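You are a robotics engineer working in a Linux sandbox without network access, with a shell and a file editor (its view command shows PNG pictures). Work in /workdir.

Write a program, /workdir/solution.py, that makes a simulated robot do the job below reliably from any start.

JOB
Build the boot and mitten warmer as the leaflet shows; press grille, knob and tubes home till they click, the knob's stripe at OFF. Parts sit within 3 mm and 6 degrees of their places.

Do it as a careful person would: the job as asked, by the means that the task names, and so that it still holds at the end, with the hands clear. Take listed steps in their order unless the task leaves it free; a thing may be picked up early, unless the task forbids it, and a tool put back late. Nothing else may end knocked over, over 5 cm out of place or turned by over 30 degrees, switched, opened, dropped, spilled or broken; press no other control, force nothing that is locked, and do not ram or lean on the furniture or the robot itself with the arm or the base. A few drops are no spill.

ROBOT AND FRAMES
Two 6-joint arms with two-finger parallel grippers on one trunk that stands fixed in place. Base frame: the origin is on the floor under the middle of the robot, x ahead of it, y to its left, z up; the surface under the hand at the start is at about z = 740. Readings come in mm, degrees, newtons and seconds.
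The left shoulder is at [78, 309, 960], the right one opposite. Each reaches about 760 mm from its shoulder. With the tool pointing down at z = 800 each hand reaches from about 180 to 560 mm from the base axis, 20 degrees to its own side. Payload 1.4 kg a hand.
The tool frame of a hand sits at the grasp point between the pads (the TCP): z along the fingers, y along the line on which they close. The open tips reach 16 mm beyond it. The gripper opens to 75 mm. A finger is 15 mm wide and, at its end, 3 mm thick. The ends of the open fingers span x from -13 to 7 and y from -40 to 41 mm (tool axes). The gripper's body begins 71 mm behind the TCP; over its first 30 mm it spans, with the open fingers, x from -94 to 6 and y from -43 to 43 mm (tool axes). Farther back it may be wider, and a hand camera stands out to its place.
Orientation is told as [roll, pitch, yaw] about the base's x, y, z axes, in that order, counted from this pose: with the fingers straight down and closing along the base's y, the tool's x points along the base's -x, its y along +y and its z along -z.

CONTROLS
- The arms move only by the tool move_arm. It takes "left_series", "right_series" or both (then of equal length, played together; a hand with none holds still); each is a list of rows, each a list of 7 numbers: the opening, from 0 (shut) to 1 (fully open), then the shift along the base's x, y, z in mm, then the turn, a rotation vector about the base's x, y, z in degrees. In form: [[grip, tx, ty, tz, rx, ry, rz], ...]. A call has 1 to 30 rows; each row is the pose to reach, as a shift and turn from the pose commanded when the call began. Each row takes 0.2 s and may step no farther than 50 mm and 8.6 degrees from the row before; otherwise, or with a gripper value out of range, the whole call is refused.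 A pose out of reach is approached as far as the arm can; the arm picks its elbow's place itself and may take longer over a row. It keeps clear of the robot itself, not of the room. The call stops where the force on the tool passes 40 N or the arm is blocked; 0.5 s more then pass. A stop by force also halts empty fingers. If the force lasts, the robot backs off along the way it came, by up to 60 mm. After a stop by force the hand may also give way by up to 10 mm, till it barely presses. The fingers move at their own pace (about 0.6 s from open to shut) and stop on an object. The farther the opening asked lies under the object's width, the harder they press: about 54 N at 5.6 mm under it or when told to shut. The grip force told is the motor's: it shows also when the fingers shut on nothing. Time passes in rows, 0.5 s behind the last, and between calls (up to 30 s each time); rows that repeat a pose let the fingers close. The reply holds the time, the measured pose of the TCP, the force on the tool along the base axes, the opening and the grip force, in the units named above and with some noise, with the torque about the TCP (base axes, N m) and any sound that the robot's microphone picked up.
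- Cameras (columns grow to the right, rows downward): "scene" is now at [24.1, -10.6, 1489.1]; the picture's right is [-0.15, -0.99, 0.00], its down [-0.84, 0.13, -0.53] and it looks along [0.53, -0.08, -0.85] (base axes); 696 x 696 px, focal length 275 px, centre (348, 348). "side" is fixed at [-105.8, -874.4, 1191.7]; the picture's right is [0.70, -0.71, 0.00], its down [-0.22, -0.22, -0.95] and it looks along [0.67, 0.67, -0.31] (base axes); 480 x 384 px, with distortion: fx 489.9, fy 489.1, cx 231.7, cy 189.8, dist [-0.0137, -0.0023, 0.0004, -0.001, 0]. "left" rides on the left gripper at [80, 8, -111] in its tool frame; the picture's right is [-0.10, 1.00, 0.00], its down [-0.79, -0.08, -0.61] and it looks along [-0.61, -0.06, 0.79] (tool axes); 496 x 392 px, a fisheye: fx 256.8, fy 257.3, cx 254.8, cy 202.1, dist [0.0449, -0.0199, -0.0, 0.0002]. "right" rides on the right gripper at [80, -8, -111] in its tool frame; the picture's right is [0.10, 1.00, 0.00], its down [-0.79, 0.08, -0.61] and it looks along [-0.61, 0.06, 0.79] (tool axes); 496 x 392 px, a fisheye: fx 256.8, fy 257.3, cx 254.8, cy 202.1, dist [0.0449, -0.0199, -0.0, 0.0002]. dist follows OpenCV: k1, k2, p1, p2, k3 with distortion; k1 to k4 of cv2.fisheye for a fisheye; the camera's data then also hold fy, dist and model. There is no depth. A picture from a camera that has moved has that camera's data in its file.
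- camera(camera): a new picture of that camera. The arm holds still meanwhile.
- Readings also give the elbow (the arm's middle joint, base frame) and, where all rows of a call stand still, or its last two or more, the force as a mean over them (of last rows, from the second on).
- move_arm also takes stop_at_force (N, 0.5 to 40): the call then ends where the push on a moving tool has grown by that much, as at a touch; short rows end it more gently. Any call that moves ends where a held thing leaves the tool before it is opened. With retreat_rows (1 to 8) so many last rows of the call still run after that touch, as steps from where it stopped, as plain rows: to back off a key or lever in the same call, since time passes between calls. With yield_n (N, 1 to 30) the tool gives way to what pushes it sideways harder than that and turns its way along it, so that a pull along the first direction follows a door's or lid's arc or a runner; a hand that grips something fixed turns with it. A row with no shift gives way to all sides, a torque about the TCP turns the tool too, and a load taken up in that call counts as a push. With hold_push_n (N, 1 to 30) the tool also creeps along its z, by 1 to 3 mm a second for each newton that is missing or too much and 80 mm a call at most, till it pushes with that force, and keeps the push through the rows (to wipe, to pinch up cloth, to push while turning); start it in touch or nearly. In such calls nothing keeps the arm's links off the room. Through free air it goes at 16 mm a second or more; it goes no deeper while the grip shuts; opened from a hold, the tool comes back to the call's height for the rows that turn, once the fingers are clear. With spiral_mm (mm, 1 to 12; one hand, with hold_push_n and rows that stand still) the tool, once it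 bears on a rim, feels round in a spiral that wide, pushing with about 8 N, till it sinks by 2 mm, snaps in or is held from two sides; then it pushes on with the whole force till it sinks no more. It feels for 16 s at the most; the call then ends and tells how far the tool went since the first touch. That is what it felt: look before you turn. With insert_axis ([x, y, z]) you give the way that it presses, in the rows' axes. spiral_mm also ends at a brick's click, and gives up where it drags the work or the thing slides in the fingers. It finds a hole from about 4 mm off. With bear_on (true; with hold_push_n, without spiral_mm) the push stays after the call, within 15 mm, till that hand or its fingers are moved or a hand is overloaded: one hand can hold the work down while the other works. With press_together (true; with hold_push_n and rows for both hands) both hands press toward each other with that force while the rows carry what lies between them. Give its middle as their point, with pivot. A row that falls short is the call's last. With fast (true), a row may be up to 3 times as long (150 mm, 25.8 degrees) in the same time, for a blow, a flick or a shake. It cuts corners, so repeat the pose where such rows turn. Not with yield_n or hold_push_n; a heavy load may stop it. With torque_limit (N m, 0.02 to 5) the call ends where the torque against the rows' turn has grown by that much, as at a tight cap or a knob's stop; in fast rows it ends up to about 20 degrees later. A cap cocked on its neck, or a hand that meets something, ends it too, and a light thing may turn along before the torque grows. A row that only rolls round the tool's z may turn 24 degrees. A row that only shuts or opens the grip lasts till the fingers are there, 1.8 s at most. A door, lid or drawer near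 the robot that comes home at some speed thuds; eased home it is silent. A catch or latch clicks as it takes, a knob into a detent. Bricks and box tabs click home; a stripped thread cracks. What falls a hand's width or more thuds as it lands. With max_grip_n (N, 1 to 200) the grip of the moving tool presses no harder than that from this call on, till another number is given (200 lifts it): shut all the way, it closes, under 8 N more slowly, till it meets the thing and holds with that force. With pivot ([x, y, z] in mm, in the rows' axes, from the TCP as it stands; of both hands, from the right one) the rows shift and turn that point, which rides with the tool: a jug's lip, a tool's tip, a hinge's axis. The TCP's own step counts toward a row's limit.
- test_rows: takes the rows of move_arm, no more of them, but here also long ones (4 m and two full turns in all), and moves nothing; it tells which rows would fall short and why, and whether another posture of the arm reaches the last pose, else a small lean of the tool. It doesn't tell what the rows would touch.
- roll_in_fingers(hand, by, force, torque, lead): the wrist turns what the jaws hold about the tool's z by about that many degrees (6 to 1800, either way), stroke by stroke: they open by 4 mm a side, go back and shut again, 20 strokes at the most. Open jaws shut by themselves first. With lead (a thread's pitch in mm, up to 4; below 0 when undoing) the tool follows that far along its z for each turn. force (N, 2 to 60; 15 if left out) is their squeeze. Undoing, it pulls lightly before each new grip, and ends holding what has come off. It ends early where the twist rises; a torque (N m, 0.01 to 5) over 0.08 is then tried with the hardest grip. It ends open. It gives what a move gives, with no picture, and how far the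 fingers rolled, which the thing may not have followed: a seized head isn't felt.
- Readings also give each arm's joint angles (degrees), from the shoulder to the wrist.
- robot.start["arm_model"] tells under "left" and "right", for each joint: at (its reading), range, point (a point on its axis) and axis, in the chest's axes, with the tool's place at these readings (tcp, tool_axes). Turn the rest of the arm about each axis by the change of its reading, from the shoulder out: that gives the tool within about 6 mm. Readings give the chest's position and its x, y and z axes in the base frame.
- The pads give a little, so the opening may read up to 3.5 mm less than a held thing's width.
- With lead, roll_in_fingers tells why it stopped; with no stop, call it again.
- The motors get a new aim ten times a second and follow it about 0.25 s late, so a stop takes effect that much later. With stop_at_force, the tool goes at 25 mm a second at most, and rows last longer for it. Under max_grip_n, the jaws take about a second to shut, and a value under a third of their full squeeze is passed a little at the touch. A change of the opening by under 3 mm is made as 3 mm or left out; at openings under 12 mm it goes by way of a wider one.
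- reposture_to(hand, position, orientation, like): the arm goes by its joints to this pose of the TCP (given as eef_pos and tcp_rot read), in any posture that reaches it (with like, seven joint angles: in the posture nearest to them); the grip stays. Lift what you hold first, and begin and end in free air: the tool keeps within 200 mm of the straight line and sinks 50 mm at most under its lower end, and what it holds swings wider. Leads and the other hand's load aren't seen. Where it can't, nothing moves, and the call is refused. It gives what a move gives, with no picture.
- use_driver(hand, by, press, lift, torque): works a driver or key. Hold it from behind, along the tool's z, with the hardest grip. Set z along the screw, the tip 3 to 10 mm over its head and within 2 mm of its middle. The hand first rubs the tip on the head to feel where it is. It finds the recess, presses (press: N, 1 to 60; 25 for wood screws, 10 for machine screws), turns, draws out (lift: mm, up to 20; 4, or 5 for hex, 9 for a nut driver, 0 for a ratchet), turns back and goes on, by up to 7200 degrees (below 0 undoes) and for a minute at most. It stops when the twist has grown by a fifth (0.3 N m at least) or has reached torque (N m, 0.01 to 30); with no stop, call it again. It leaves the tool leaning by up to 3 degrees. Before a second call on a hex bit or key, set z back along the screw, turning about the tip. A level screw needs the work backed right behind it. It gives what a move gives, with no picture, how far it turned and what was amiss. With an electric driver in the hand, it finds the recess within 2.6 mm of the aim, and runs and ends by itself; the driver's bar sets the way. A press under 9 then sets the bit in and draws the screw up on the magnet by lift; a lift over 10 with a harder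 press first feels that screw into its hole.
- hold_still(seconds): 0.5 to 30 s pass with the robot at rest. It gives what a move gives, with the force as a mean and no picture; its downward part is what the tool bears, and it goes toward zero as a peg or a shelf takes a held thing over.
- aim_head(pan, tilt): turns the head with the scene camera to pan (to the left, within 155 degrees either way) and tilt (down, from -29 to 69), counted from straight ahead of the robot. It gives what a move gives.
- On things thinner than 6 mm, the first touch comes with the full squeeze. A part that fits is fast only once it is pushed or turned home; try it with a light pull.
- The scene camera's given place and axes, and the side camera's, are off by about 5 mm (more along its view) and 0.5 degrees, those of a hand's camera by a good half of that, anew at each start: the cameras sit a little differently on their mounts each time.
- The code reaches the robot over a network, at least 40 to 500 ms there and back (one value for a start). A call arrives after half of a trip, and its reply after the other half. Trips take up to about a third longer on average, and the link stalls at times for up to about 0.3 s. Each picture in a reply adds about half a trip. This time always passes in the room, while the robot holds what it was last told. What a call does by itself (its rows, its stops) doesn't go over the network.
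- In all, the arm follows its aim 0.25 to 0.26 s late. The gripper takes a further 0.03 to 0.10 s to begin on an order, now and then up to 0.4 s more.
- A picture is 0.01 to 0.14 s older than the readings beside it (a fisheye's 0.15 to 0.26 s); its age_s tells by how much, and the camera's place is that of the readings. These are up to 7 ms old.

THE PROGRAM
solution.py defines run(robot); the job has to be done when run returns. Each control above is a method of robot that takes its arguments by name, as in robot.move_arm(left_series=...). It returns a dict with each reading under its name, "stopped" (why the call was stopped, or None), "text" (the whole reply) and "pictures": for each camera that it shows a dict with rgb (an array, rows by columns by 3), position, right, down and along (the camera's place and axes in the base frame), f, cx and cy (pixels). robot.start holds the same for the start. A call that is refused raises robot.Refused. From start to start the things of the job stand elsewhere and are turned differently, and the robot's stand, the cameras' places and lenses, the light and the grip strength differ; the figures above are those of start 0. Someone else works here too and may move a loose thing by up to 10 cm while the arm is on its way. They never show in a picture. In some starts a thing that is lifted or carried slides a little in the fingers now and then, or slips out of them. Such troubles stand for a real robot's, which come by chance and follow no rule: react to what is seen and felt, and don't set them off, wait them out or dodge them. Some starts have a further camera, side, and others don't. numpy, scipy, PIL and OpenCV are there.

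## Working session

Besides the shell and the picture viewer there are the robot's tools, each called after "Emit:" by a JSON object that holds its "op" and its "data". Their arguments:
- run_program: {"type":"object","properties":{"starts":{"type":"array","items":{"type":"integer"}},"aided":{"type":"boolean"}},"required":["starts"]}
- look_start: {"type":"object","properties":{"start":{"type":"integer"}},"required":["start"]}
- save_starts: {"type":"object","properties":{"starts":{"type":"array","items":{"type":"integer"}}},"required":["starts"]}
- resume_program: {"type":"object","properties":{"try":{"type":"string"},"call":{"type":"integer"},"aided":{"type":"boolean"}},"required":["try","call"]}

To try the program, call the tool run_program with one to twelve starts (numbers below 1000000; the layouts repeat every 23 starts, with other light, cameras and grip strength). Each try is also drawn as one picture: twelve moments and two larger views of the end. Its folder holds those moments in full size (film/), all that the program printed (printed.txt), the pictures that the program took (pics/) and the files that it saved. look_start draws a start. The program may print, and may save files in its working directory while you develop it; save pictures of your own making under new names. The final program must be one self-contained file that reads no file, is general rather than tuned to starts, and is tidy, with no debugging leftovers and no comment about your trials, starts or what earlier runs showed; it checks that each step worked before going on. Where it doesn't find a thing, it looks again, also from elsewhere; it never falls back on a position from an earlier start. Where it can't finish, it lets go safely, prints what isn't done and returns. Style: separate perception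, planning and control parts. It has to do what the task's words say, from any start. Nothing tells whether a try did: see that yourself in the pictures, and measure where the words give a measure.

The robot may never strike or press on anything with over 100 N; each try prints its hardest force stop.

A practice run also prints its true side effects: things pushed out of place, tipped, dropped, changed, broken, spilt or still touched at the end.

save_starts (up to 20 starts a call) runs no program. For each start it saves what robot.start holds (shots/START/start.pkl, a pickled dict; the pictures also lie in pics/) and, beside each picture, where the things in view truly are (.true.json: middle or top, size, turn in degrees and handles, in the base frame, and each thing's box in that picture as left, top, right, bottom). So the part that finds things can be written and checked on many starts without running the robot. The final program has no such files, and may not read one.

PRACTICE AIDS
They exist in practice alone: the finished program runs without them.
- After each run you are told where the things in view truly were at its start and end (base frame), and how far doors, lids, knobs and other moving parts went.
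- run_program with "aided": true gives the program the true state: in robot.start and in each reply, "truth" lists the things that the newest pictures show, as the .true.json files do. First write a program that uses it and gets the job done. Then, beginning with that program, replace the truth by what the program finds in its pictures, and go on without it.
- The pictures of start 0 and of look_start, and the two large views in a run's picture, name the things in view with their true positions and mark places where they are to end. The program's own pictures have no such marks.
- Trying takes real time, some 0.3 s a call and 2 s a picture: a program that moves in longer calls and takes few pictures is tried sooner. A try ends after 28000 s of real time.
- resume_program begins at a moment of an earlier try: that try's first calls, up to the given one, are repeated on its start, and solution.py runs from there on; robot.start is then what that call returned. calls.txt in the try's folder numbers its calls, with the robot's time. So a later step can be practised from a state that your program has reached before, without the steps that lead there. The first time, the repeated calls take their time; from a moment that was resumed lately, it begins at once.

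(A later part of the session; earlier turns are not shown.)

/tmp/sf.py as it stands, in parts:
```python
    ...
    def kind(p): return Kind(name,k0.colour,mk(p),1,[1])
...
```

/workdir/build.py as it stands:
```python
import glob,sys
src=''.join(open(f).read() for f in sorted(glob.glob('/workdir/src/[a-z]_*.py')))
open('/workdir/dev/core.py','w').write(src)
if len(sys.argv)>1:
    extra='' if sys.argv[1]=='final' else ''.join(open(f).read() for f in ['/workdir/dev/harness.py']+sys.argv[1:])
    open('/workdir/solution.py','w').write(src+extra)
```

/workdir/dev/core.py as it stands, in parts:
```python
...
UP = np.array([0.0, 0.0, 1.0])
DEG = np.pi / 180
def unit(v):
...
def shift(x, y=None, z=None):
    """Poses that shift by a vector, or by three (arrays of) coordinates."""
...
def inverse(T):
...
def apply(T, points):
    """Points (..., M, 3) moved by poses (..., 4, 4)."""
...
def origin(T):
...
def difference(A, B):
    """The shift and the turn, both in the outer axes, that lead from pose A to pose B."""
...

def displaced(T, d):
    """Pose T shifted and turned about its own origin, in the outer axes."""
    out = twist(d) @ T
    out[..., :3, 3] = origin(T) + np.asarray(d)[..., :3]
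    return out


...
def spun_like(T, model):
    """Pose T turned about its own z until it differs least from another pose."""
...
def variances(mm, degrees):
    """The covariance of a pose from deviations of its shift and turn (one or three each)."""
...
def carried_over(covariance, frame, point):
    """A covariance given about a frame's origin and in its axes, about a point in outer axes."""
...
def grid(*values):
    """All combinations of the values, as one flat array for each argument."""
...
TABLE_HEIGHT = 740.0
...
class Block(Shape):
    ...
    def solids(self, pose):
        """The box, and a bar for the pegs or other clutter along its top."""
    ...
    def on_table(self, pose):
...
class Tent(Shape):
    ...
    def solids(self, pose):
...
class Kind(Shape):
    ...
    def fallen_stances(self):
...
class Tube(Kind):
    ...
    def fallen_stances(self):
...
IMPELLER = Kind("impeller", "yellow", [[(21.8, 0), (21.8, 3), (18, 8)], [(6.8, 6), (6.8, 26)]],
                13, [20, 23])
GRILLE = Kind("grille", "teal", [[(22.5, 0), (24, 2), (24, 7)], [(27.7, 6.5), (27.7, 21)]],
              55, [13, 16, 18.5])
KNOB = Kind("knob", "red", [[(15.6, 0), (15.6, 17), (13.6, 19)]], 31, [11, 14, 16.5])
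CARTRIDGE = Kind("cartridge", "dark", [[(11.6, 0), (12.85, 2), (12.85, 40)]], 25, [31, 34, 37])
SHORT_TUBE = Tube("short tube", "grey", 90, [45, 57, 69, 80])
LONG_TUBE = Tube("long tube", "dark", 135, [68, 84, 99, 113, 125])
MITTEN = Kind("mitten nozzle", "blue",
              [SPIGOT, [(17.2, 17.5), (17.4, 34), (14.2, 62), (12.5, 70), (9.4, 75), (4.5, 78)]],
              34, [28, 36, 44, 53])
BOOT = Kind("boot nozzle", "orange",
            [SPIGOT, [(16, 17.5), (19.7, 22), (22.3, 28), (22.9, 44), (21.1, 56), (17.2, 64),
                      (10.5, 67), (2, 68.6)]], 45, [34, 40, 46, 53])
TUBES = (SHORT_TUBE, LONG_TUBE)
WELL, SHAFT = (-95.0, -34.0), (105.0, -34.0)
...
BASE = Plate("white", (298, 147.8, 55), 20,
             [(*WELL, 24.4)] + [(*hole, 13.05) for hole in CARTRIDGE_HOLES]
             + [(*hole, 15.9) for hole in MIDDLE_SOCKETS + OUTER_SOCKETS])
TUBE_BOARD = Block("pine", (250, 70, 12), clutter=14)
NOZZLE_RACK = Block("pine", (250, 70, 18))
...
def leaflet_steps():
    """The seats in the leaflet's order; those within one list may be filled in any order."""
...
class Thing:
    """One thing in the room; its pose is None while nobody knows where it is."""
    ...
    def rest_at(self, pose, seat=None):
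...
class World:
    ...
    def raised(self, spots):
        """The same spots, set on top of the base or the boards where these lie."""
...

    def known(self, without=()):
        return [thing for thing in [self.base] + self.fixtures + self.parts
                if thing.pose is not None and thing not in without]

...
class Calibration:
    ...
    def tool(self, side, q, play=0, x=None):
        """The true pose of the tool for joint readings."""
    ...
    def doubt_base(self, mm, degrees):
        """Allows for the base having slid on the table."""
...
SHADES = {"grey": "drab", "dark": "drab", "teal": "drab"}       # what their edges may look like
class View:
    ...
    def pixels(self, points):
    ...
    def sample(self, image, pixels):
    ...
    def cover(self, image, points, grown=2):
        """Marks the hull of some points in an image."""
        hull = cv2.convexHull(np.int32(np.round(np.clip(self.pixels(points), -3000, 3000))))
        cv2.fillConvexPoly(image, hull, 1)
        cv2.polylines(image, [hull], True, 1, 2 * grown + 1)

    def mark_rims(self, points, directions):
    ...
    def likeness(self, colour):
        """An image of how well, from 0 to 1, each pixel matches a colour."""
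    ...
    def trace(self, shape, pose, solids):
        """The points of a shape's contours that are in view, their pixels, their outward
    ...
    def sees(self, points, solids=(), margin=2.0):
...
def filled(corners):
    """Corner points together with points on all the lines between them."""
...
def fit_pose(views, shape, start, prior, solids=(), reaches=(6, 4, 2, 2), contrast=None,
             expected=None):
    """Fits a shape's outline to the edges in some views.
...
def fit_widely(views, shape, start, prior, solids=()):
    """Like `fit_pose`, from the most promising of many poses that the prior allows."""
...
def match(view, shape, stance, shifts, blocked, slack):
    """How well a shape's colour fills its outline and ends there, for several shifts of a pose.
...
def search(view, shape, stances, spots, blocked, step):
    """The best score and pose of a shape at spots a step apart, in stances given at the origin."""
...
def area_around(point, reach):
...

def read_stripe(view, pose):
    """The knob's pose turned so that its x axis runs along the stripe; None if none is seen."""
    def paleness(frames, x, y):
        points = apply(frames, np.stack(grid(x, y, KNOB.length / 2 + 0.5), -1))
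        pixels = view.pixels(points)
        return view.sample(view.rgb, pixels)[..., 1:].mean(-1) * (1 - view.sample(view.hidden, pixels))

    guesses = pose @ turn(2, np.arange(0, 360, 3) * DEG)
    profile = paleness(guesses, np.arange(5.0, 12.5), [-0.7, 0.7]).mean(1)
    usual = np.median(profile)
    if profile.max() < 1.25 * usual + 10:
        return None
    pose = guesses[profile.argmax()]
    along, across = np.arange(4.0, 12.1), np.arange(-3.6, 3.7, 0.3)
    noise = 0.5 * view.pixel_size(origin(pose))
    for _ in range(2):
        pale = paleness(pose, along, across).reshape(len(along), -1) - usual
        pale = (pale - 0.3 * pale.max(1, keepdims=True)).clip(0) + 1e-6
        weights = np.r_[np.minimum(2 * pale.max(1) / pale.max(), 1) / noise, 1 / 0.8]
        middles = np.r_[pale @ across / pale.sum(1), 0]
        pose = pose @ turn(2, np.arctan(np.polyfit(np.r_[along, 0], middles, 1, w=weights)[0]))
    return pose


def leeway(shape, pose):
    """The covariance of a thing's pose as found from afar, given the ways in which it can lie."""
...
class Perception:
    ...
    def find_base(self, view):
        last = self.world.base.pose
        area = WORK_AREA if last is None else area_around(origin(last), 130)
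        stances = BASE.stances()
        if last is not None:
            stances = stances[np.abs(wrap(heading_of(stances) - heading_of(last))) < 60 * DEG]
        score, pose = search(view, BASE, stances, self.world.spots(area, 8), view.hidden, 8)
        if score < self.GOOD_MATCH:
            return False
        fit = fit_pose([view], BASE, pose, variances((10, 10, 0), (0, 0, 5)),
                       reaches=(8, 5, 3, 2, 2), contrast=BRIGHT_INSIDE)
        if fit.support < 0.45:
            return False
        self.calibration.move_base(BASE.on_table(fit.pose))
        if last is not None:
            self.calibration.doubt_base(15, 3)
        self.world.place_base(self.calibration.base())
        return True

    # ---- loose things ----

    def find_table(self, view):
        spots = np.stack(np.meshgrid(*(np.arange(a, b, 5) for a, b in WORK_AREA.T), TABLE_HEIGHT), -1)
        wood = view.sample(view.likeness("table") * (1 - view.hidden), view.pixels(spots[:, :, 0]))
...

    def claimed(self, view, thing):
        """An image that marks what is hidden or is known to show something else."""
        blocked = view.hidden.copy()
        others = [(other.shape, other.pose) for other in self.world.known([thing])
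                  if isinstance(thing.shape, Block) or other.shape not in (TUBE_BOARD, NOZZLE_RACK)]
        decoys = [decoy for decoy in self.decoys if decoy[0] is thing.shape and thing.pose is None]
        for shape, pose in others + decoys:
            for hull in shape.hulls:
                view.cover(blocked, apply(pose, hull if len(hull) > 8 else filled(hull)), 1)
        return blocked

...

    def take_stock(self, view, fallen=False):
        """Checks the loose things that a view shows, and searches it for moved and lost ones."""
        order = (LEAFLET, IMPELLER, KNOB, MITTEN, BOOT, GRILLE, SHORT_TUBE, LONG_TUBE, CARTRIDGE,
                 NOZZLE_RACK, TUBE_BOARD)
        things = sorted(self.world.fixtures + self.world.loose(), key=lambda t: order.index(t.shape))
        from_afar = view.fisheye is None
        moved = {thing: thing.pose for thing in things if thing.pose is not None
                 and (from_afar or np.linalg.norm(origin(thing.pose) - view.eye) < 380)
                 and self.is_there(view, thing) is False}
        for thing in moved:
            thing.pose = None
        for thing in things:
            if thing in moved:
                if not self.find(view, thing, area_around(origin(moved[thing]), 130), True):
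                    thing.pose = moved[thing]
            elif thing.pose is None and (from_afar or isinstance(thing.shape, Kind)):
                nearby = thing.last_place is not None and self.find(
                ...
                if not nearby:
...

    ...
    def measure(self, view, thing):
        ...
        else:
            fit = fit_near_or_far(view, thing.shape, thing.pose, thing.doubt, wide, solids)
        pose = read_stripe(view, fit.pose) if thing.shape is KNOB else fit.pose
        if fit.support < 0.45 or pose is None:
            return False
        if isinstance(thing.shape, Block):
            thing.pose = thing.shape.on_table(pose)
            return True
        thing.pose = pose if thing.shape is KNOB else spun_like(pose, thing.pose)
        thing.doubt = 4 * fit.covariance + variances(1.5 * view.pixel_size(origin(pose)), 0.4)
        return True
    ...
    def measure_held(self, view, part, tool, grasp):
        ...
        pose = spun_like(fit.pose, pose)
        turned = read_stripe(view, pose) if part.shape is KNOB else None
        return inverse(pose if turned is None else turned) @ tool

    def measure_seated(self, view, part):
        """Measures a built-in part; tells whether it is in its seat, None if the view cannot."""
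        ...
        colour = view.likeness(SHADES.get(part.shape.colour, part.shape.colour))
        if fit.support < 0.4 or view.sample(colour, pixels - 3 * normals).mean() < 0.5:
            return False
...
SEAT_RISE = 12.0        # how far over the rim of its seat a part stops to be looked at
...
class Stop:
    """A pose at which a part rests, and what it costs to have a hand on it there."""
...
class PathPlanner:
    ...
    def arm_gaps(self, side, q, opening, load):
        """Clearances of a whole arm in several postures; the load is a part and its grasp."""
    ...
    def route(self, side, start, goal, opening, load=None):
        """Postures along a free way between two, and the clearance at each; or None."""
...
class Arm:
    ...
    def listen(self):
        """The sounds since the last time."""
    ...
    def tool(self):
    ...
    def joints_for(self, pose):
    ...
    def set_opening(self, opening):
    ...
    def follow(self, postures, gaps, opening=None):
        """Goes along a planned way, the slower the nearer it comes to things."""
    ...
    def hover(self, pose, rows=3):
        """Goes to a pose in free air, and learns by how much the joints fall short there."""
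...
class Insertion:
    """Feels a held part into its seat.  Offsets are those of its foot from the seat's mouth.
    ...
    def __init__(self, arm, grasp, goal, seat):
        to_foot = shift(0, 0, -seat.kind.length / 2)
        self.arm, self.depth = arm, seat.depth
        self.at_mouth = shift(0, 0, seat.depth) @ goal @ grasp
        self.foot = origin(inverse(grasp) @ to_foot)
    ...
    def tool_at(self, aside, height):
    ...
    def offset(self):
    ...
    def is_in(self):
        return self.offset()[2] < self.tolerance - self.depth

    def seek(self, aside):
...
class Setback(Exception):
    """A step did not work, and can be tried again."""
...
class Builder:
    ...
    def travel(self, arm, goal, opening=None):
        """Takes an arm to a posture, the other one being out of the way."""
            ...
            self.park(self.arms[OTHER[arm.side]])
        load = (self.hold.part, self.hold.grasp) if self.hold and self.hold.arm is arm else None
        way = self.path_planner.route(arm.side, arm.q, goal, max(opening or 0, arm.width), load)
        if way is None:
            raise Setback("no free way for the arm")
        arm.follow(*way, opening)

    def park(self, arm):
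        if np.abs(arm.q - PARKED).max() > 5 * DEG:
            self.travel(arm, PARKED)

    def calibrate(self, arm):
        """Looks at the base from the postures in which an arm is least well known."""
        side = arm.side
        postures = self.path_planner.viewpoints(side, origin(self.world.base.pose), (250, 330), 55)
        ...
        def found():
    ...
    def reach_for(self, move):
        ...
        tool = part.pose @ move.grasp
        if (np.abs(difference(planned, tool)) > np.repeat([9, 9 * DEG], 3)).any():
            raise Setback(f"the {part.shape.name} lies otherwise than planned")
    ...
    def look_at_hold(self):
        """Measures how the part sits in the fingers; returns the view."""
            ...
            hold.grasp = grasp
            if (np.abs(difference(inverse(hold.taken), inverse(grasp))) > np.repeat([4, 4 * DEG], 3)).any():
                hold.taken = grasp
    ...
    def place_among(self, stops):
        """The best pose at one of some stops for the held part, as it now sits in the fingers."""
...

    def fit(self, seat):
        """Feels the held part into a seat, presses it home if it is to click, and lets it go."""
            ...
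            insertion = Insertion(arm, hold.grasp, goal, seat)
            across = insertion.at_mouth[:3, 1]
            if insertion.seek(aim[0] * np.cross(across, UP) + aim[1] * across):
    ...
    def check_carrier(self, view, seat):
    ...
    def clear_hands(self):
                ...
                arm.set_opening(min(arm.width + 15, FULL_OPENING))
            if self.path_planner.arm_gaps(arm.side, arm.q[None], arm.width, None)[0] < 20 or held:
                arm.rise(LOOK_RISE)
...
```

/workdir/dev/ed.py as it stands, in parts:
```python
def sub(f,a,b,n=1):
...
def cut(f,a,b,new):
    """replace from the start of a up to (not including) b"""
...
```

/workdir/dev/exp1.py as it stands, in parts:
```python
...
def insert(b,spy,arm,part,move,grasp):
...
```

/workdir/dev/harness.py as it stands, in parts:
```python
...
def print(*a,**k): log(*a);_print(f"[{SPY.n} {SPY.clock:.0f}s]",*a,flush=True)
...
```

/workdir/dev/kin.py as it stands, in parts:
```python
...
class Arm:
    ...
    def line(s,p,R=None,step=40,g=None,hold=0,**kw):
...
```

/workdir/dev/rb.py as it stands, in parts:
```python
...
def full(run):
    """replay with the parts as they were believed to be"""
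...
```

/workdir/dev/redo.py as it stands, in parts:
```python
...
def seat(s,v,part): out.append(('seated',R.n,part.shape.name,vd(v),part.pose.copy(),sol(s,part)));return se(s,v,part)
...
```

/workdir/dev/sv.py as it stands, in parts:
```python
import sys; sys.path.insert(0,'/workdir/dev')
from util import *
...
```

View /workdir/view/a.png

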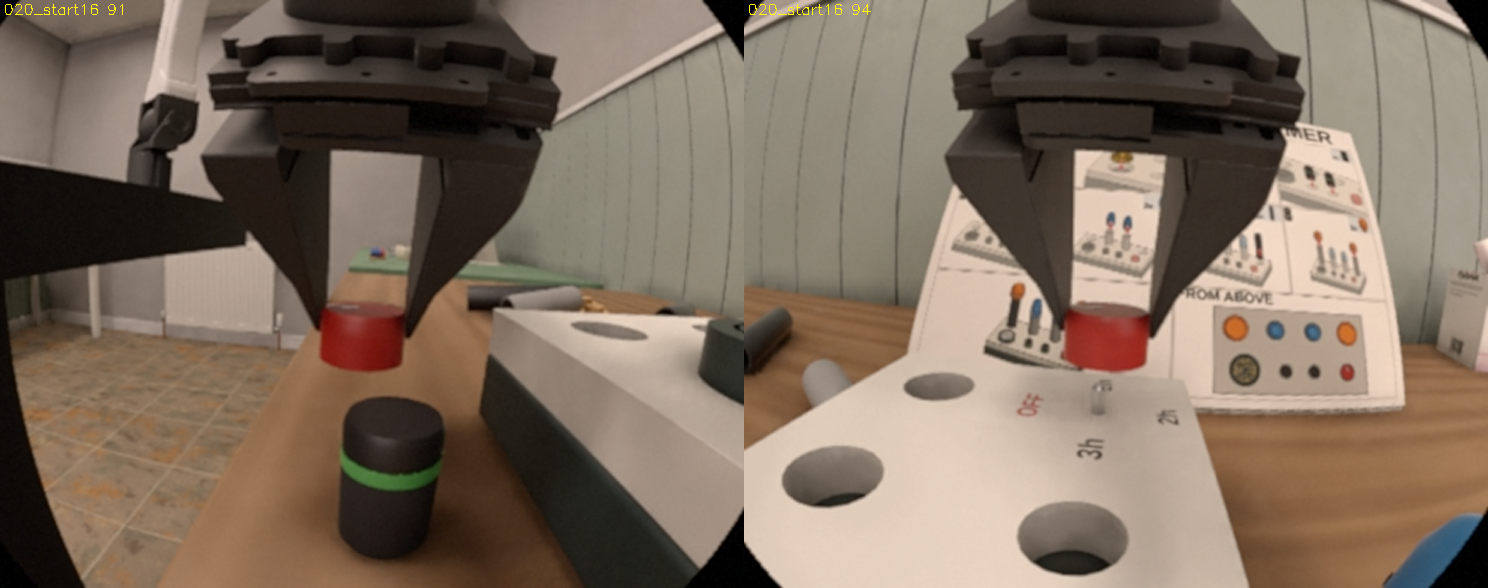

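```bash
cd /workdir && for r in 019_start4 019_start13 020_start1; do echo == $r; grep -h "look:" runs/$r/log.txt | grep "base True" | awk '{for(i=1;i<=NF;i++){if($i=="sup")s=$(i+1);if($i=="surprise")u=$(i+1)}; if(s<0.8||u>5)print}' | cut -c1-150; grep -h "TEXT\|Setback\|route:" runs/$r/log.txt | grep -v "None snap\|a snap" | cut -c1-150;  grep -h "knob" runs/$r/log.txt | cut -c1-190; done
```

```text
== 019_start4
[334   801]  look: right base True sup 0.66 vis 0.31 moved 2.9mm 1.5d surprise 9.4 
[337   809]   look: right base True sup 0.63 vis 0.48 moved 3.6mm 2.9d surprise 11.7 
[344   824]   look: right base True sup 0.65 vis 0.46 moved 1.5mm 1.9d surprise 7.6 
[ 42    94]   route: left 101 min gap 15 
[ 53   118]   route: left 106 min gap 18 
[122   265]  route: right 109 min gap 14 
[153   342]   route: left 127 min gap 15 
[192   446]  route: right 110 min gap 38 
[252   582]  route: right 115 min gap 6 
[260   610] Setback: the long tube is not as expected.
[270   638]   route: left 116 min gap 15 
[318   756]   TEXT move_arm stopped in row 12 (left hand): the arm was blocked; the commanded pose is now the measured one snap
[323   762]  route: NONE 
[323   762]  route: NONE cpu 5s
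[323   762]  route: NONE cpu 8s
[323   762] Setback: no free way for the arm.
[324   773]  route: left 108 min gap 4 
[358   858]   TEXT move_arm None pop
[373   891]  TEXT move_arm stopped in row 12 (right hand): the arm was blocked; the commanded pose is now the measured one snap
[ 53   118] supply ======== knob (real 189s, 16 pics)
[ 53   118]  next_move: knob right cost 3.7 sure True from [ 379. -431.  749.] lean 0 roll 0 to (105.0, -34.0) lean 0 hold 7 open 43 
[ 66   148]  measure: knob True sup 0.87 vis 1.00 moved 3.2mm 0.1d [ 376.9 -433.8  749.4] lean 0 ERR [-3.6 -0.9  0.4] tilt est 0 true 0 yaw err 0.3 
[ 66   148]  next_move: knob right cost 3.7 sure True from [ 377. -434.  749.] lean 0 roll -0 to (105.0, -34.0) lean 0 hold 7 open 43 
[ 69   153]  measure: knob True sup 0.93 vis 1.00 moved 3.8mm 0.8d [ 378.4 -435.6  752.4] lean 1 ERR [-2.1 -2.8  3.4] tilt est 1 true 0 yaw err -0.1 
[ 84   185]   measure_seated: knob True sup 0.94 vis 1.00 moved 0.3mm 0.1d lean 0.0 ERR [ 0.  -0.   0.5] tilt est 0 true 0 yaw err 0.0 
[380   906]  measure_seated: knob True sup 0.94 vis 1.00 moved 0.3mm 0.1d lean 0.0 ERR [0.  0.  0.5] tilt est 0 true 0 yaw err 0.0 
== 019_start13
[105   244]  look: right base True sup 0.74 vis 0.51 moved 4.3mm 0.8d surprise 6.3 
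[108   248]  look: right base True sup 0.60 vis 0.37 moved 4.1mm 0.6d surprise 4.9 
[112   255]  look: right base True sup 0.63 vis 0.36 moved 1.2mm 0.6d surprise 3.2 
[ 52   125]   route: left 102 min gap 17 
[126   292]  route: left 106 min gap 67 
[146   342]  route: right 112 min gap 53 
[156   366]   route: right 102 min gap 15 
[187   444]  route: right 108 min gap 36 
[204   488]   TEXT move_arm stopped in row 12 (right hand): the arm was blocked; the commanded pose is now the measured one snap
[229   539]  route: right 112 min gap 20 
[251   594]  route: right 111 min gap 7 
[251   594]  route: right 111 min gap 7 
[276   665]  route: right 127 min gap 27 
[280   674]  route: right 142 min gap 25 
[299   723]  route: right 116 min gap 41 
[309   745]   route: right 112 min gap 15 
[354   848]   TEXT move_arm None pop
[359   855]  route: right 121 min gap 8 
[ 52   125] supply ======== knob (real 197s, 16 pics)
[ 52   125]  next_move: knob right cost 3.6 sure True from [ 341. -410.  749.] lean 0 roll -0 to (105.0, -34.0) lean 0 hold 7 open 43 
[ 65   161]  measure: knob True sup 0.97 vis 1.00 moved 1.3mm 0.0d [ 342.6 -410.2  749.4] lean 0 ERR [ 1.2 -2.1  0.4] tilt est 0 true 0 yaw err 0.2 
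[ 65   161]  next_move: knob right cost 3.6 sure True from [ 343. -410.  749.] lean 0 roll 0 to (105.0, -34.0) lean 0 hold 7 open 43 
[ 68   165]  measure: knob True sup 0.97 vis 1.00 moved 1.5mm 0.1d [ 343.5 -409.   749.7] lean 0 ERR [ 2.  -0.8  0.7] tilt est 0 true 0 yaw err 1.2 
[ 84   199]   measure_seated: knob True sup 0.92 vis 1.00 moved 0.5mm 0.1d lean 0.0 ERR [ 0.  -0.   0.5] tilt est 0 true 0 yaw err 0.0 
[375   896]  measure_seated: knob None sup 0.95 vis 0.18 moved 0.3mm 0.0d lean 0.0 ERR [ 0.  -0.   0.5] tilt est 0 true 0 yaw err 0.0 
== 020_start1
[105   251]  route: right 104 min gap 13 
[146   357]  route: right 120 min gap 42 
[166   406]  route: right 139 min gap 8 
[178   448]   route: left 111 min gap 21 
[206   520]  route: left 115 min gap 13 
[246   619]  route: right 140 min gap 6 
[300   754]   route: left 139 min gap 15 
[317   808]   TEXT move_arm stopped in row 12 (left hand): the arm was blocked; the commanded pose is now the measured one snap
[322   815]  route: left 66 min gap -5 
[341   858]  route: left 109 min gap 8 
[342   864]  route: right 111 min gap 45 
[361   904]  route: right 120 min gap 7 
[362   910]  route: left 101 min gap 26 
[364   914] route: left 101 min gap 27 
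[ 55   136] supply ======== knob (real 147s, 16 pics)
[ 55   136]  next_move: knob right cost 3.6 sure True from [ 284. -348.  750.] lean 0 roll 0 to (105.0, -34.0) lean 0 hold 7 open 43 
[ 68   171]  measure: knob True sup 0.91 vis 1.00 moved 3.3mm 0.0d [ 281.  -349.8  749.6] lean 0 ERR [-3.8  0.6  0.6] tilt est 0 true 0 yaw err 0.3 
[ 68   171]  next_move: knob right cost 3.6 sure True from [ 281. -350.  750.] lean 0 roll 0 to (105.0, -34.0) lean 0 hold 7 open 43 
[ 71   176]  measure: knob True sup 0.93 vis 1.00 moved 2.7mm 0.1d [ 281.2 -350.1  752.3] lean 0 ERR [-3.6  0.2  3.3] tilt est 0 true 0 yaw err -0.6 
[ 86   210]   measure_seated: knob True sup 0.93 vis 1.00 moved 0.4mm 0.1d lean 0.0 ERR [-0.4  0.9  0.5] tilt est 0 true 0 yaw err 1.0 
[364   914]  measure_seated: knob True sup 0.97 vis 1.00 moved 0.3mm 0.2d lean 0.0 ERR [1.4 0.3 0.5] tilt est 0 true 0 yaw err 2.0 
```

```bash
cd /workdir && ls runs/020_start1 | grep -v "^v\|^state"
```

```text
calls.pkl
calls.txt
film
film.png
log.txt
pics
printed.txt
solution.py
```

```bash
cd /workdir && cat > /tmp/e1.py <<'EOF'
import sys; sys.path.insert(0,'/workdir/dev')
from ed import *
# stripe
sub('f','''def read_stripe(view, pose):
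    """The knob's pose turned so that its x axis runs along the stripe; None if none is seen."""
''','''def shows_top(view, pose):
    """Whether a view is steep enough for reading the stripe on the knob."""
    return unit(view.eye - origin(pose)) @ pose[:3, 2] > 0.4


def read_stripe(view, pose):
    """The knob's pose turned so that its x axis runs along the stripe; None if none is seen."""
''')
sub('f','''        pose = read_stripe(view, fit.pose) if thing.shape is KNOB else fit.pose
        if fit.support < 0.45 or pose is None:
            return False
        if isinstance(thing.shape, Block):
            thing.pose = thing.shape.on_table(pose)
            return True
        thing.pose = pose if thing.shape is KNOB else spun_like(pose, thing.pose)
''','''        if fit.support < 0.45:
            return False
        if isinstance(thing.shape, Block):
            thing.pose = thing.shape.on_table(fit.pose)
            return True
        pose = spun_like(fit.pose, thing.pose)
        if thing.shape is KNOB and shows_top(view, pose):
            pose = read_stripe(view, pose)
            if pose is None:
                return False
        thing.pose = pose
''')
sub('f','''        turned = read_stripe(view, pose) if part.shape is KNOB else None
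        return inverse(pose if turned is None else turned) @ tool
''','''        turned = read_stripe(view, pose) if part.shape is KNOB and shows_top(view, pose) else None
        if turned is not None and turned[:3, 0] @ pose[:3, 0] > 0.9:
            pose = turned
        return inverse(pose) @ tool
''')
# lateral gate
sub('h','''        return self.offset()[2] < self.tolerance - self.depth
''','''        offset = self.offset()
        return offset[2] < self.tolerance - self.depth and np.linalg.norm(offset[:2]) < 14
''')
sub('h','''        self.arm, self.depth = arm, seat.depth
''','''        self.arm, self.goal, self.depth = arm, goal, seat.depth
''')
# line_up
cut('i','''    def fit(self, seat):''','''            across = insertion.at_mouth''','''    def line_up(self, seat, goal=None):
        """Looks at the held part and a seat from just over it; goes there if no goal is set."""
        hold, arm = self.hold, self.hold.arm
        for _ in range(3):
            if goal is None:
                goal = self.place_among([Stop(self.world.goal(seat), seat)])
                insertion = Insertion(arm, hold.grasp, goal, seat)
                self.travel(arm, arm.joints_for(insertion.tool_at((0, 0), SEAT_RISE + 3)))
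                arm.hover(insertion.tool_at((0, 0), SEAT_RISE), 1)
            self.calibration.doubt_base(0.7, 0.2)
            self.check_carrier(self.look_at_hold(), seat)
            exact = self.world.goal(seat)
            goal = exact if seat.kind is KNOB else spun_like(exact, goal)
            insertion = Insertion(arm, hold.grasp, goal, seat)
            if within(arm.tool(), insertion.tool_at((0, 0), SEAT_RISE), 20, 12):
                return insertion
            goal = None
        raise Setback(f"the {seat.kind.name} cannot be lined up with its place")

    def fit(self, seat):
        """Feels the held part into a seat, presses it home if it is to click, and lets it go."""
        hold, arm, goal = self.hold, self.hold.arm, None
        arm.listen()
        for aim in self.AIMS:
            insertion = self.line_up(seat, goal)
            goal = insertion.goal
''')
sub('a','''def displaced(T, d):''','''def within(A, B, mm, degrees):
    """Whether two poses differ by less than some shift and turn along each axis."""
    return (np.abs(difference(A, B)) < np.repeat([mm, degrees * DEG], 3)).all()


def displaced(T, d):''')
sub('i','''        if (np.abs(difference(planned, tool)) > np.repeat([9, 9 * DEG], 3)).any():''','''        if not within(planned, tool, 9, 9):''')
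sub('i','''            if (np.abs(difference(inverse(hold.taken), inverse(grasp))) > np.repeat([4, 4 * DEG], 3)).any():''','''            if not within(inverse(hold.taken), inverse(grasp), 4, 4):''')
# tight opening
sub('i','''        load = (self.hold.part, self.hold.grasp) if self.hold and self.hold.arm is arm else None
        way = self.path_planner.route(arm.side, arm.q, goal, max(opening or 0, arm.width), load)
        if way is None:
            raise Setback("no free way for the arm")
        arm.follow(*way, opening)
''','''        load = (self.hold.part, self.hold.grasp) if self.hold and self.hold.arm is arm else None
        widest = max(opening or 0, arm.width)
        cramped = widest > arm.width + 3 and self.room_of(arm, widest) < 8
        way = self.path_planner.route(arm.side, arm.q, goal, arm.width if cramped else widest, load)
        if way is None:
            raise Setback("no free way for the arm")
        arm.follow(*way, None if cramped else opening)
        if cramped:
            arm.set_opening(opening)

    def room_of(self, arm, opening):
        return self.path_planner.arm_gaps(arm.side, arm.q[None], opening, None)[0]
''')
sub('i','''            if self.path_planner.arm_gaps(arm.side, arm.q[None], arm.width, None)[0] < 20 or held:''','''            if held or self.room_of(arm, arm.width) < 20:''')
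EOF
python /tmp/e1.py && python build.py && cat dev/sv.py | head -40
```

```text
import sys; sys.path.insert(0,'/workdir/dev')
from util import *
# survey errors on the first head picture of runs
for run in sys.argv[1:]:
    i=int(run.split('start')[1])%23
    for n,b,cam,v in replay(run):
        if cam=='scene': break
    t=time.time();pe=b.eyes;w=b.world;pe.find_table(v);pe.take_stock(v);t=time.time()-t
    th=[tshape(x) for x in truth(i)];off=origin(w.base.pose)-[origin(T) for s,T in th if s is BASE][0];line=[]
    for x in w.parts+w.fixtures[1:]:
        nm=getattr(x.shape,'name','board' if x.shape is TUBE_BOARD else 'rack')[:4]
        c=[T for s,T in th if s is x.shape]
        if x.pose is None: line.append(nm+':-');continue
        if not c: line.append(nm+':?');continue
        T=min(c,key=lambda T:np.linalg.norm(origin(T)-origin(x.pose)));d=origin(x.pose)-off-origin(T);e=np.linalg.norm(d[:2])
        if e>6: line.append(f"{nm}:{e:.0f}")
    print(run,f'{t:.0f}s',w.fixtures[0].pose is not None,' '.join(line),flush=True)
```

```bash
cd /workdir && cat > /tmp/e2.py <<'EOF'
import sys; sys.path.insert(0,'/workdir/dev')
from ed import *
cut('f','''    def claimed(self, view, thing):''','''    def take_stock(''','''    def claimed(self, view, thing, on_base=False):
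        """An image that marks what is hidden or is known to show something else.

        For a thing on the base, the top of that is left free but for its holes.
        """
        base, blocked = self.world.base, np.zeros_like(view.hidden)
        if on_base:
            view.cover(blocked, apply(base.pose, filled(BASE.hulls[0])), 1)
            view.cover(blocked, apply(base.pose, BASE.points), -1)
            for hole in BASE.points[BASE.outer_count:].reshape(-1, 40, 3):
                view.cover(blocked, apply(base.pose, hole), 1)
        others = [(other.shape, other.pose) for other in self.world.known([thing] + [base] * on_base)
                  if isinstance(thing.shape, Block) or other.shape not in (TUBE_BOARD, NOZZLE_RACK)]
        decoys = [decoy for decoy in self.decoys if decoy[0] is thing.shape and thing.pose is None]
        for shape, pose in others + decoys:
            for hull in shape.hulls:
                view.cover(blocked, apply(pose, hull if len(hull) > 8 else filled(hull)), 1)
        return np.maximum(blocked, view.hidden)

    def is_there(self, view, thing):
        """Whether a thing still is where it is believed to be; None if the view cannot tell."""
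        shifts = np.stack(grid(np.arange(-8, 9, 2.0), np.arange(-8, 9, 2.0), 0), -1)
        if view.sees(origin(thing.pose)[None] + thing.shape.seeds).mean() < 0.5:
            return None
        on_base = isinstance(thing.shape, Kind) and self.world.over_base(origin(thing.pose)[None])[0]
        blocked = self.claimed(view, thing, on_base)
        scores, shown = match(view, thing.shape, thing.pose, shifts, blocked, 1)
        if shown[len(shown) // 2] < 0.6:
            return True if scores.max() > self.GOOD_MATCH else None
        return bool(scores.max() > 0.25)

    def best_match(self, view, thing, area, fallen):
        """The best score and pose for a thing in an area; fallen, it may also be on the base."""
        shape = thing.shape
        step = 8 if not isinstance(shape, Kind) else 4 if shape in TUBES else 2.5
        spots = self.world.spots(area, step, 8)
        if view.fisheye is not None:
            spots = spots[np.linalg.norm(spots + TABLE_HEIGHT * UP - view.eye, axis=1) < 480]
        blocked = self.claimed(view, thing)
        searches = [(shape.stances(), spots, blocked, 0.0)]
        if fallen and isinstance(shape, Kind):
            spots = self.world.raised(spots)
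            searches.append((shape.fallen_stances(), spots, blocked, 0.03))
            spots, blocked = spots[self.world.over_base(spots)], self.claimed(view, thing, True)
            searches += [(shape.stances(), spots, blocked, 0.2),
                         (shape.fallen_stances(), spots, blocked, 0.23)]
        best = (0.0, None)
        for stances, spots, blocked, handicap in searches:
            if len(stances) and len(spots):
                score, pose = search(view, shape, stances, spots, blocked, step)
                best = (score - handicap, pose) if score - handicap > best[0] else best
        return best

    def find(self, view, thing, area, fallen=False):
        """Searches an area for a thing, also for it fallen over; tells whether it was found."""
        shape = thing.shape
        score, pose = self.best_match(view, thing, area, fallen)
        if score < (0.25 if isinstance(shape, Block) else self.GOOD_MATCH):
            return False
        if isinstance(shape, Block):
            pose = fit_widely([view], shape, pose, leeway(shape, pose), self.world.solids([thing])).pose
        elif view.fisheye is None:
            level = np.diag([1, 1, 0.3, 0.3, 0.3, 1] if isinstance(shape, Kind) else np.ones(6))
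            pose = fit_pose([view], shape, pose, level @ leeway(shape, pose) @ level,
                            self.world.solids([thing]), (3, 2, 2)).pose
        turned = read_stripe(view, pose) if shape is KNOB else None
        thing.rest_at(pose if turned is None else turned)
        thing.foot_odds = 0.0
        return True

''')
sub('e','''        """Marks the hull of some points in an image."""
        hull = cv2.convexHull(np.int32(np.round(np.clip(self.pixels(points), -3000, 3000))))
        cv2.fillConvexPoly(image, hull, 1)
        cv2.polylines(image, [hull], True, 1, 2 * grown + 1)
''','''        """Marks the hull of some points in an image; with a growth under 0, clears it."""
        hull = cv2.convexHull(np.int32(np.round(np.clip(self.pixels(points), -3000, 3000))))
        cv2.fillConvexPoly(image, hull, int(grown >= 0))
        cv2.polylines(image, [hull], True, 1, 2 * abs(grown) + 1)
''')
sub('c','''    def known(self, without=()):''','''    def over_base(self, points):
        return (np.abs(apply(inverse(self.base.pose), points)) < BASE.half)[:, :2].all(1)

    def known(self, without=()):''')
sub('f','''    def measure_seated(self, view, part):''','''    def measure_seated(self, view, part, least_support=0.4):''')
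sub('f','''        if fit.support < 0.4 or view.sample(colour''','''        if fit.support < least_support or view.sample(colour''')
EOF
python /tmp/e2.py && python build.py && cat dev/rb2.py | head -50; cat dev/rb.py | head -40
```

```text
from rb import *
want={}
for a in sys.argv[1:]:
    r,n=a.split(':');want[r]=list(map(int,n.split(',')))
ims=[]
for run,ns in want.items():
    for n,b,cam,v,rep in full(run):
        if n in ns:
            im=canvas(v,1,.9);S=b.world.solids([b.world.base]);P,px,nr,_=v.trace(BASE,b.world.base.pose,S)
            off,clear=find_edges(v,px,nr,2,BRIGHT_INSIDE)
            for u,o,c in zip(px,off,clear): cv2.circle(im,tuple(int(round(x)) for x in u),1,(0,200,0) if c and abs(o)<.9 else (255,0,0) if c else (0,0,255),-1)
            im=im[::-1,::-1].copy();cv2.putText(im,f'{run} {n}',(3,14),0,.5,(0,255,255));ims.append(im)
        if n>max(ns): break
tile(ims,3,'/workdir/view/a.png')
import sys,os;sys.path.insert(0,'/workdir/dev')
if os.environ.get('OLD'):
    import core_old;sys.modules['core']=core_old
import core
from util import *
def loadstate(f):
    class U(pickle.Unpickler):
        def persistent_load(s,k): return getattr(core,k,None)
    return U(open(f,'rb')).load()
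def full(run):
    """replay with the parts as they were believed to be"""
    S={int(f.split('state')[-1][:-4]):f for f in glob.glob(f'/workdir/runs/{run}/state*.pkl')}
    C=calls(run);r=Stub();r.start=C[0][2];b=Builder(r)
    for n,(name,kw,rep) in enumerate(C[1:],1):
        if name=='camera':
            r.reply=rep;v=b.eyes.look(kw['camera']);yield n,b,kw['camera'],v,rep
        elif isinstance(rep,dict):
            for s in MIRROR:
                if s+'_series' in kw or kw.get('hand')==s: b.arms[s].read(rep);b.arms[s].command=b.arms[s].q
            if rep.get('heard'): b.calibration.doubt_base(1,.3)
        if n in S and b.world.base.pose is not None:
            w=loadstate(S[n])['world'];D=b.world.base.pose@inverse(w.base.pose)
            for p in w.parts+w.fixtures:
                if p.pose is not None: p.pose=D@p.pose
            b.world.parts,b.world.fixtures=w.parts,w.fixtures
if __name__=='__main__':
    L=[];inner=core.fit_pose
    def fp(views,shape,*a,**k):
        f=inner(views,shape,*a,**k)
        if shape is BASE: L.append(f)
        return f
    core.fit_pose=fp;su=Calibration.surprise;SU=[]
    Calibration.surprise=lambda s,*a:SU.append(su(s,*a)) or SU[-1]
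    for run in sys.argv[1:]:
        rows=[]
        for n,b,cam,v,rep in full(run):
            if L: rows.append((n,v.shows_base,L[-1].support,L[-1].visible,SU[-1] if SU else 0))
            L.clear();SU.clear()
        R=np.array(rows,float);print(run,len(R),'sup %.3f surprise %.2f'%(R[:,2].mean(),R[:,4].mean()),' '.join(f"[{r[0]} {'' if r[1] else 'X '}{r[2]:.2f} v{r[3]:.2f} s{r[4]:.1f}]" for r in rows if r[2]<.8 or r[4]>4.5),flush=True)
```

```bash
cd /workdir && cat > dev/ob.py <<'EOF'
from rb import *
KINDS=(IMPELLER,GRILLE,KNOB,CARTRIDGE,SHORT_TUBE,LONG_TUBE,MITTEN,BOOT)
for run in sys.argv[1:]:
    S=sorted(int(f.split('state')[-1][:-4]) for f in glob.glob(f'/workdir/runs/{run}/state*.pkl'))
    for n,b,cam,v,rep in full(run):
        last=max(s for s in S if s<n)
        if n-last>3 or not v.shows_base: continue
        w=b.world;line=[];t0=time.time()
        if last==0: b.eyes.find_table(v);b.eyes.take_stock(v)
        for k in KINDS:
            t=Thing(k);step=4 if k in TUBES else 2.5
            spots=w.raised(w.spots(area_around(origin(w.base.pose),170),step,8));spots=spots[w.over_base(spots)]
            bl=b.eyes.claimed(v,t,True)
            sc=[search(v,k,st,spots,bl,step) if len(st) else (0,None) for st in (k.stances(),k.fallen_stances())]
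            m=max(sc,key=lambda s:s[0])
            if m[0]>.35: line.append(f"{k.name} {m[0]:.2f} {apply(inverse(w.base.pose),origin(m[1])[None])[0].round()}")
        print(run,n,cam,f'{time.time()-t0:.0f}s',' | '.join(line),flush=True)
        if n>260: break
EOF
cd dev && (timeout 550 python ob.py 020_start1 > /tmp/o1.txt 2>&1 & timeout 550 python ob.py 020_start16 > /tmp/o2.txt 2>&1; wait); cat /tmp/o1.txt /tmp/o2.txt
```

```text
Traceback (most recent call last):
  File "/workdir/dev/ob.py", line 6, in <module>
    last=max(s for s in S if s<n)
ValueError: max() iterable argument is empty
Traceback (most recent call last):
  File "/workdir/dev/ob.py", line 6, in <module>
    last=max(s for s in S if s<n)
ValueError: max() iterable argument is empty
```

```bash
cd /workdir/dev && sed -i 's/last=max(s for s in S if s<n)/last=max([s for s in S if s<n]+[0])/' ob.py && (timeout 550 python ob.py 020_start1 > /tmp/o1.txt 2>&1 & timeout 550 python ob.py 020_start16 > /tmp/o2.txt 2>&1; wait); cat /tmp/o1.txt /tmp/o2.txt
```

```text
020_start1 3 scene 4s 
020_start1 5 left 0s short tube 0.47 [-108.   41.   18.]
020_start1 37 left 0s 
020_start1 58 right 0s short tube 0.62 [112.  40.  18.]
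020_start1 108 left 0s 
020_start1 324 left 0s 
020_start16 3 scene 3s 
020_start16 5 right 0s short tube 0.55 [  9. -62.  18.]
020_start16 35 left 0s short tube 0.36 [ 73. -27.  18.]
020_start16 120 scene 0s knob 0.81 [ 31. -48.  10.]
020_start16 153 scene 0s knob 0.81 [ 32. -48.  10.]
020_start16 185 scene 0s knob 0.81 [ 32. -48.  10.]
020_start16 218 scene 0s knob 0.81 [ 32. -48.  10.]
020_start16 251 scene 0s knob 0.81 [ 32. -48.  10.]
020_start16 282 scene 0s knob 0.55 [ 24. -48.  10.]
```

```bash
cd /workdir && python - <<'EOF'
import sys; sys.path.insert(0,'/workdir/dev')
from ed import *
sub('f','''            searches += [(shape.stances(), spots, blocked, 0.2),
                         (shape.fallen_stances(), spots, blocked, 0.23)]
''','''            handicap = 0.3 if shape.colour == "grey" else 0.1
            searches += [(shape.stances(), spots, blocked, handicap),
                         (shape.fallen_stances(), spots, blocked, handicap + 0.03)]
''')
EOF
python build.py && cat > dev/ms.py <<'EOF'
from rb import *
import collections
out=collections.defaultdict(list)
for run in sys.argv[1:]:
    S=sorted(int(f.split('state')[-1][:-4]) for f in glob.glob(f'/workdir/runs/{run}/state*.pkl'))
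    for n,b,cam,v,rep in full(run):
        if not v.shows_base or cam=='scene' or 'truth' not in rep: continue
        w=b.world;T=rep['truth'] if isinstance(rep['truth'],list) else rep['truth']['things']
        seats=[s for st in leaflet_steps() for s in st];filled_=[(p.seat.kind,p.seat.spot) for p in w.parts if p.seat]
        nxt=min([s for s in S if s>=n]+[9999]);last=max([s for s in S if s<n]+[0])
        if nxt-n<12 and nxt<9999: continue
        for p in w.parts:
            if p.seat and not (p.shape is IMPELLER and (GRILLE,WELL) in filled_): cands=[(p,True)]
            else: continue
        cands=[(p,True) for p in w.parts if p.seat and not (p.shape is IMPELLER and (GRILLE,WELL) in filled_)]
        for s in seats:
            if (s.kind,s.spot) not in filled_ and (s.on is None or (s.on.kind,s.on.spot) in filled_):
                t=Thing(s.kind,w.base.pose@s.pose(),seat=s);cands.append((t,False))
        for p,there in cands:
            goal=w.base.pose@p.seat.pose();solids=w.solids([p]);lean=2.5 if p.shape in TUBES and not p.clicked else .5
            prior=carried_over(variances((.6,.6,.3 if p.clicked else 1),(lean,lean,0)),goal@shift(0,0,-p.shape.length/2),origin(goal))
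            f=fit_pose([v],p.shape,goal,prior,solids,(5,3,2,2))
            if f.visible<.2 or np.linalg.norm(origin(goal)-v.eye)>380: continue
            pts,px,nr,_=v.trace(p.shape,f.pose,solids)
            c=v.sample(v.likeness(SHADES.get(p.shape.colour,p.shape.colour)),px-3*nr).mean();c2=v.sample(v.likeness(p.shape.colour),px-3*nr).mean()
            out[p.shape.name,there].append((f.support,c,c2,n))
for k in sorted(out):
    A=np.array(out[k]);print(k,len(A),'sup',np.percentile(A[:,0],[0,5,50,95,100]),'shade',np.percentile(A[:,1],[0,5,50,95,100]),'own',np.percentile(A[:,2],[0,5,50,95,100]),'pass',((A[:,0]>.4)&(A[:,1]>.5)).sum(),((A[:,0]>.4)&(A[:,2]>.5)).sum())
EOF
cd dev && (timeout 550 python ms.py 020_start1 > /tmp/o1.txt 2>&1 & timeout 550 python ms.py 019_start13 > /tmp/o2.txt 2>&1; wait); cat /tmp/o1.txt /tmp/o2.txt
```

```text
('boot nozzle', False) 1 sup [0.76 0.76 0.76 0.76 0.76] shade [0. 0. 0. 0. 0.] own [0. 0. 0. 0. 0.] pass 0 0
('cartridge', False) 20 sup [0.   0.   0.   0.13 0.19] shade [0.48 0.57 0.77 0.99 0.99] own [0.08 0.09 0.18 0.29 0.84] pass 0 0
('cartridge', True) 10 sup [0.67 0.69 0.77 0.83 0.84] shade [0.99 1.   1.   1.   1.  ] own [0.99 0.99 1.   1.   1.  ] pass 10 10
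('grille', False) 10 sup [0. 0. 0. 0. 0.] shade [0.13 0.16 0.56 0.88 0.99] own [0.   0.   0.   0.02 0.02] pass 0 0
('grille', True) 10 sup [0.82 0.84 0.92 1.   1.  ] shade [1. 1. 1. 1. 1.] own [0.92 0.94 0.99 1.   1.  ] pass 10 10
('impeller', False) 1 sup [0. 0. 0. 0. 0.] shade [0. 0. 0. 0. 0.] own [0. 0. 0. 0. 0.] pass 0 0
('impeller', True) 1 sup [0.96 0.96 0.96 0.96 0.96] shade [1. 1. 1. 1. 1.] own [1. 1. 1. 1. 1.] pass 1 1
('knob', False) 9 sup [0.   0.02 0.1  0.14 0.16] shade [0. 0. 0. 0. 0.] own [0. 0. 0. 0. 0.] pass 0 0
('knob', True) 8 sup [0.83 0.84 0.99 1.   1.  ] shade [0.93 0.93 0.95 1.   1.  ] own [0.93 0.93 0.95 1.   1.  ] pass 8 8
('long tube', False) 26 sup [0.   0.02 0.17 0.31 0.72] shade [0.11 0.14 0.46 0.86 0.92] own [0.   0.   0.04 0.74 0.91] pass 1 1
('long tube', True) 2 sup [0.77 0.78 0.8  0.82 0.82] shade [0.92 0.92 0.95 0.98 0.99] own [0.92 0.92 0.95 0.97 0.98] pass 2 2
('mitten nozzle', True) 7 sup [0.78 0.79 0.88 0.95 0.95] shade [0.99 0.99 1.   1.   1.  ] own [0.99 0.99 1.   1.   1.  ] pass 7 7
('short tube', False) 22 sup [0.05 0.06 0.12 0.31 0.32] shade [0.16 0.21 0.41 0.76 0.79] own [0.14 0.18 0.36 0.61 0.65] pass 0 0
('short tube', True) 8 sup [0.53 0.54 0.66 0.8  0.81] shade [0.85 0.86 0.95 0.98 0.98] own [0.79 0.82 0.94 0.97 0.98] pass 8 8
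('boot nozzle', True) 1 sup [0.84 0.84 0.84 0.84 0.84] shade [0.99 0.99 0.99 0.99 0.99] own [0.99 0.99 0.99 0.99 0.99] pass 1 1
('cartridge', False) 23 sup [0.   0.   0.   0.12 0.25] shade [0.23 0.26 0.61 0.94 0.97] own [0.   0.   0.07 0.2  0.38] pass 0 0
('cartridge', True) 5 sup [0.73 0.73 0.77 0.83 0.84] shade [1. 1. 1. 1. 1.] own [0.99 0.99 0.99 1.   1.  ] pass 5 5
('grille', False) 6 sup [0. 0. 0. 0. 0.] shade [0.71 0.72 0.83 0.92 0.93] own [0.   0.   0.   0.01 0.01] pass 0 0
('grille', True) 9 sup [0.84 0.85 0.97 1.   1.  ] shade [1. 1. 1. 1. 1.] own [0.88 0.89 0.98 0.99 1.  ] pass 9 9
('impeller', False) 2 sup [0.03 0.04 0.09 0.14 0.14] shade [0. 0. 0. 0. 0.] own [0. 0. 0. 0. 0.] pass 0 0
('knob', False) 9 sup [0.   0.   0.1  0.19 0.21] shade [0. 0. 0. 0. 0.] own [0. 0. 0. 0. 0.] pass 0 0
('long tube', False) 18 sup [0.02 0.04 0.12 0.25 0.37] shade [0.16 0.18 0.4  0.67 0.84] own [0.   0.   0.03 0.13 0.26] pass 0 0
('long tube', True) 2 sup [0.79 0.8  0.81 0.82 0.83] shade [0.94 0.94 0.96 0.97 0.97] own [0.94 0.94 0.96 0.97 0.97] pass 2 2
('mitten nozzle', True) 2 sup [1. 1. 1. 1. 1.] shade [1. 1. 1. 1. 1.] own [1. 1. 1. 1. 1.] pass 2 2
('short tube', False) 22 sup [0.   0.02 0.11 0.28 0.38] shade [0.11 0.17 0.34 0.74 0.77] own [0.09 0.1  0.28 0.7  0.74] pass 0 0
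('short tube', True) 2 sup [0.51 0.52 0.57 0.62 0.63] shade [0.94 0.94 0.94 0.94 0.94] own [0.94 0.94 0.94 0.94 0.94] pass 2 2
```

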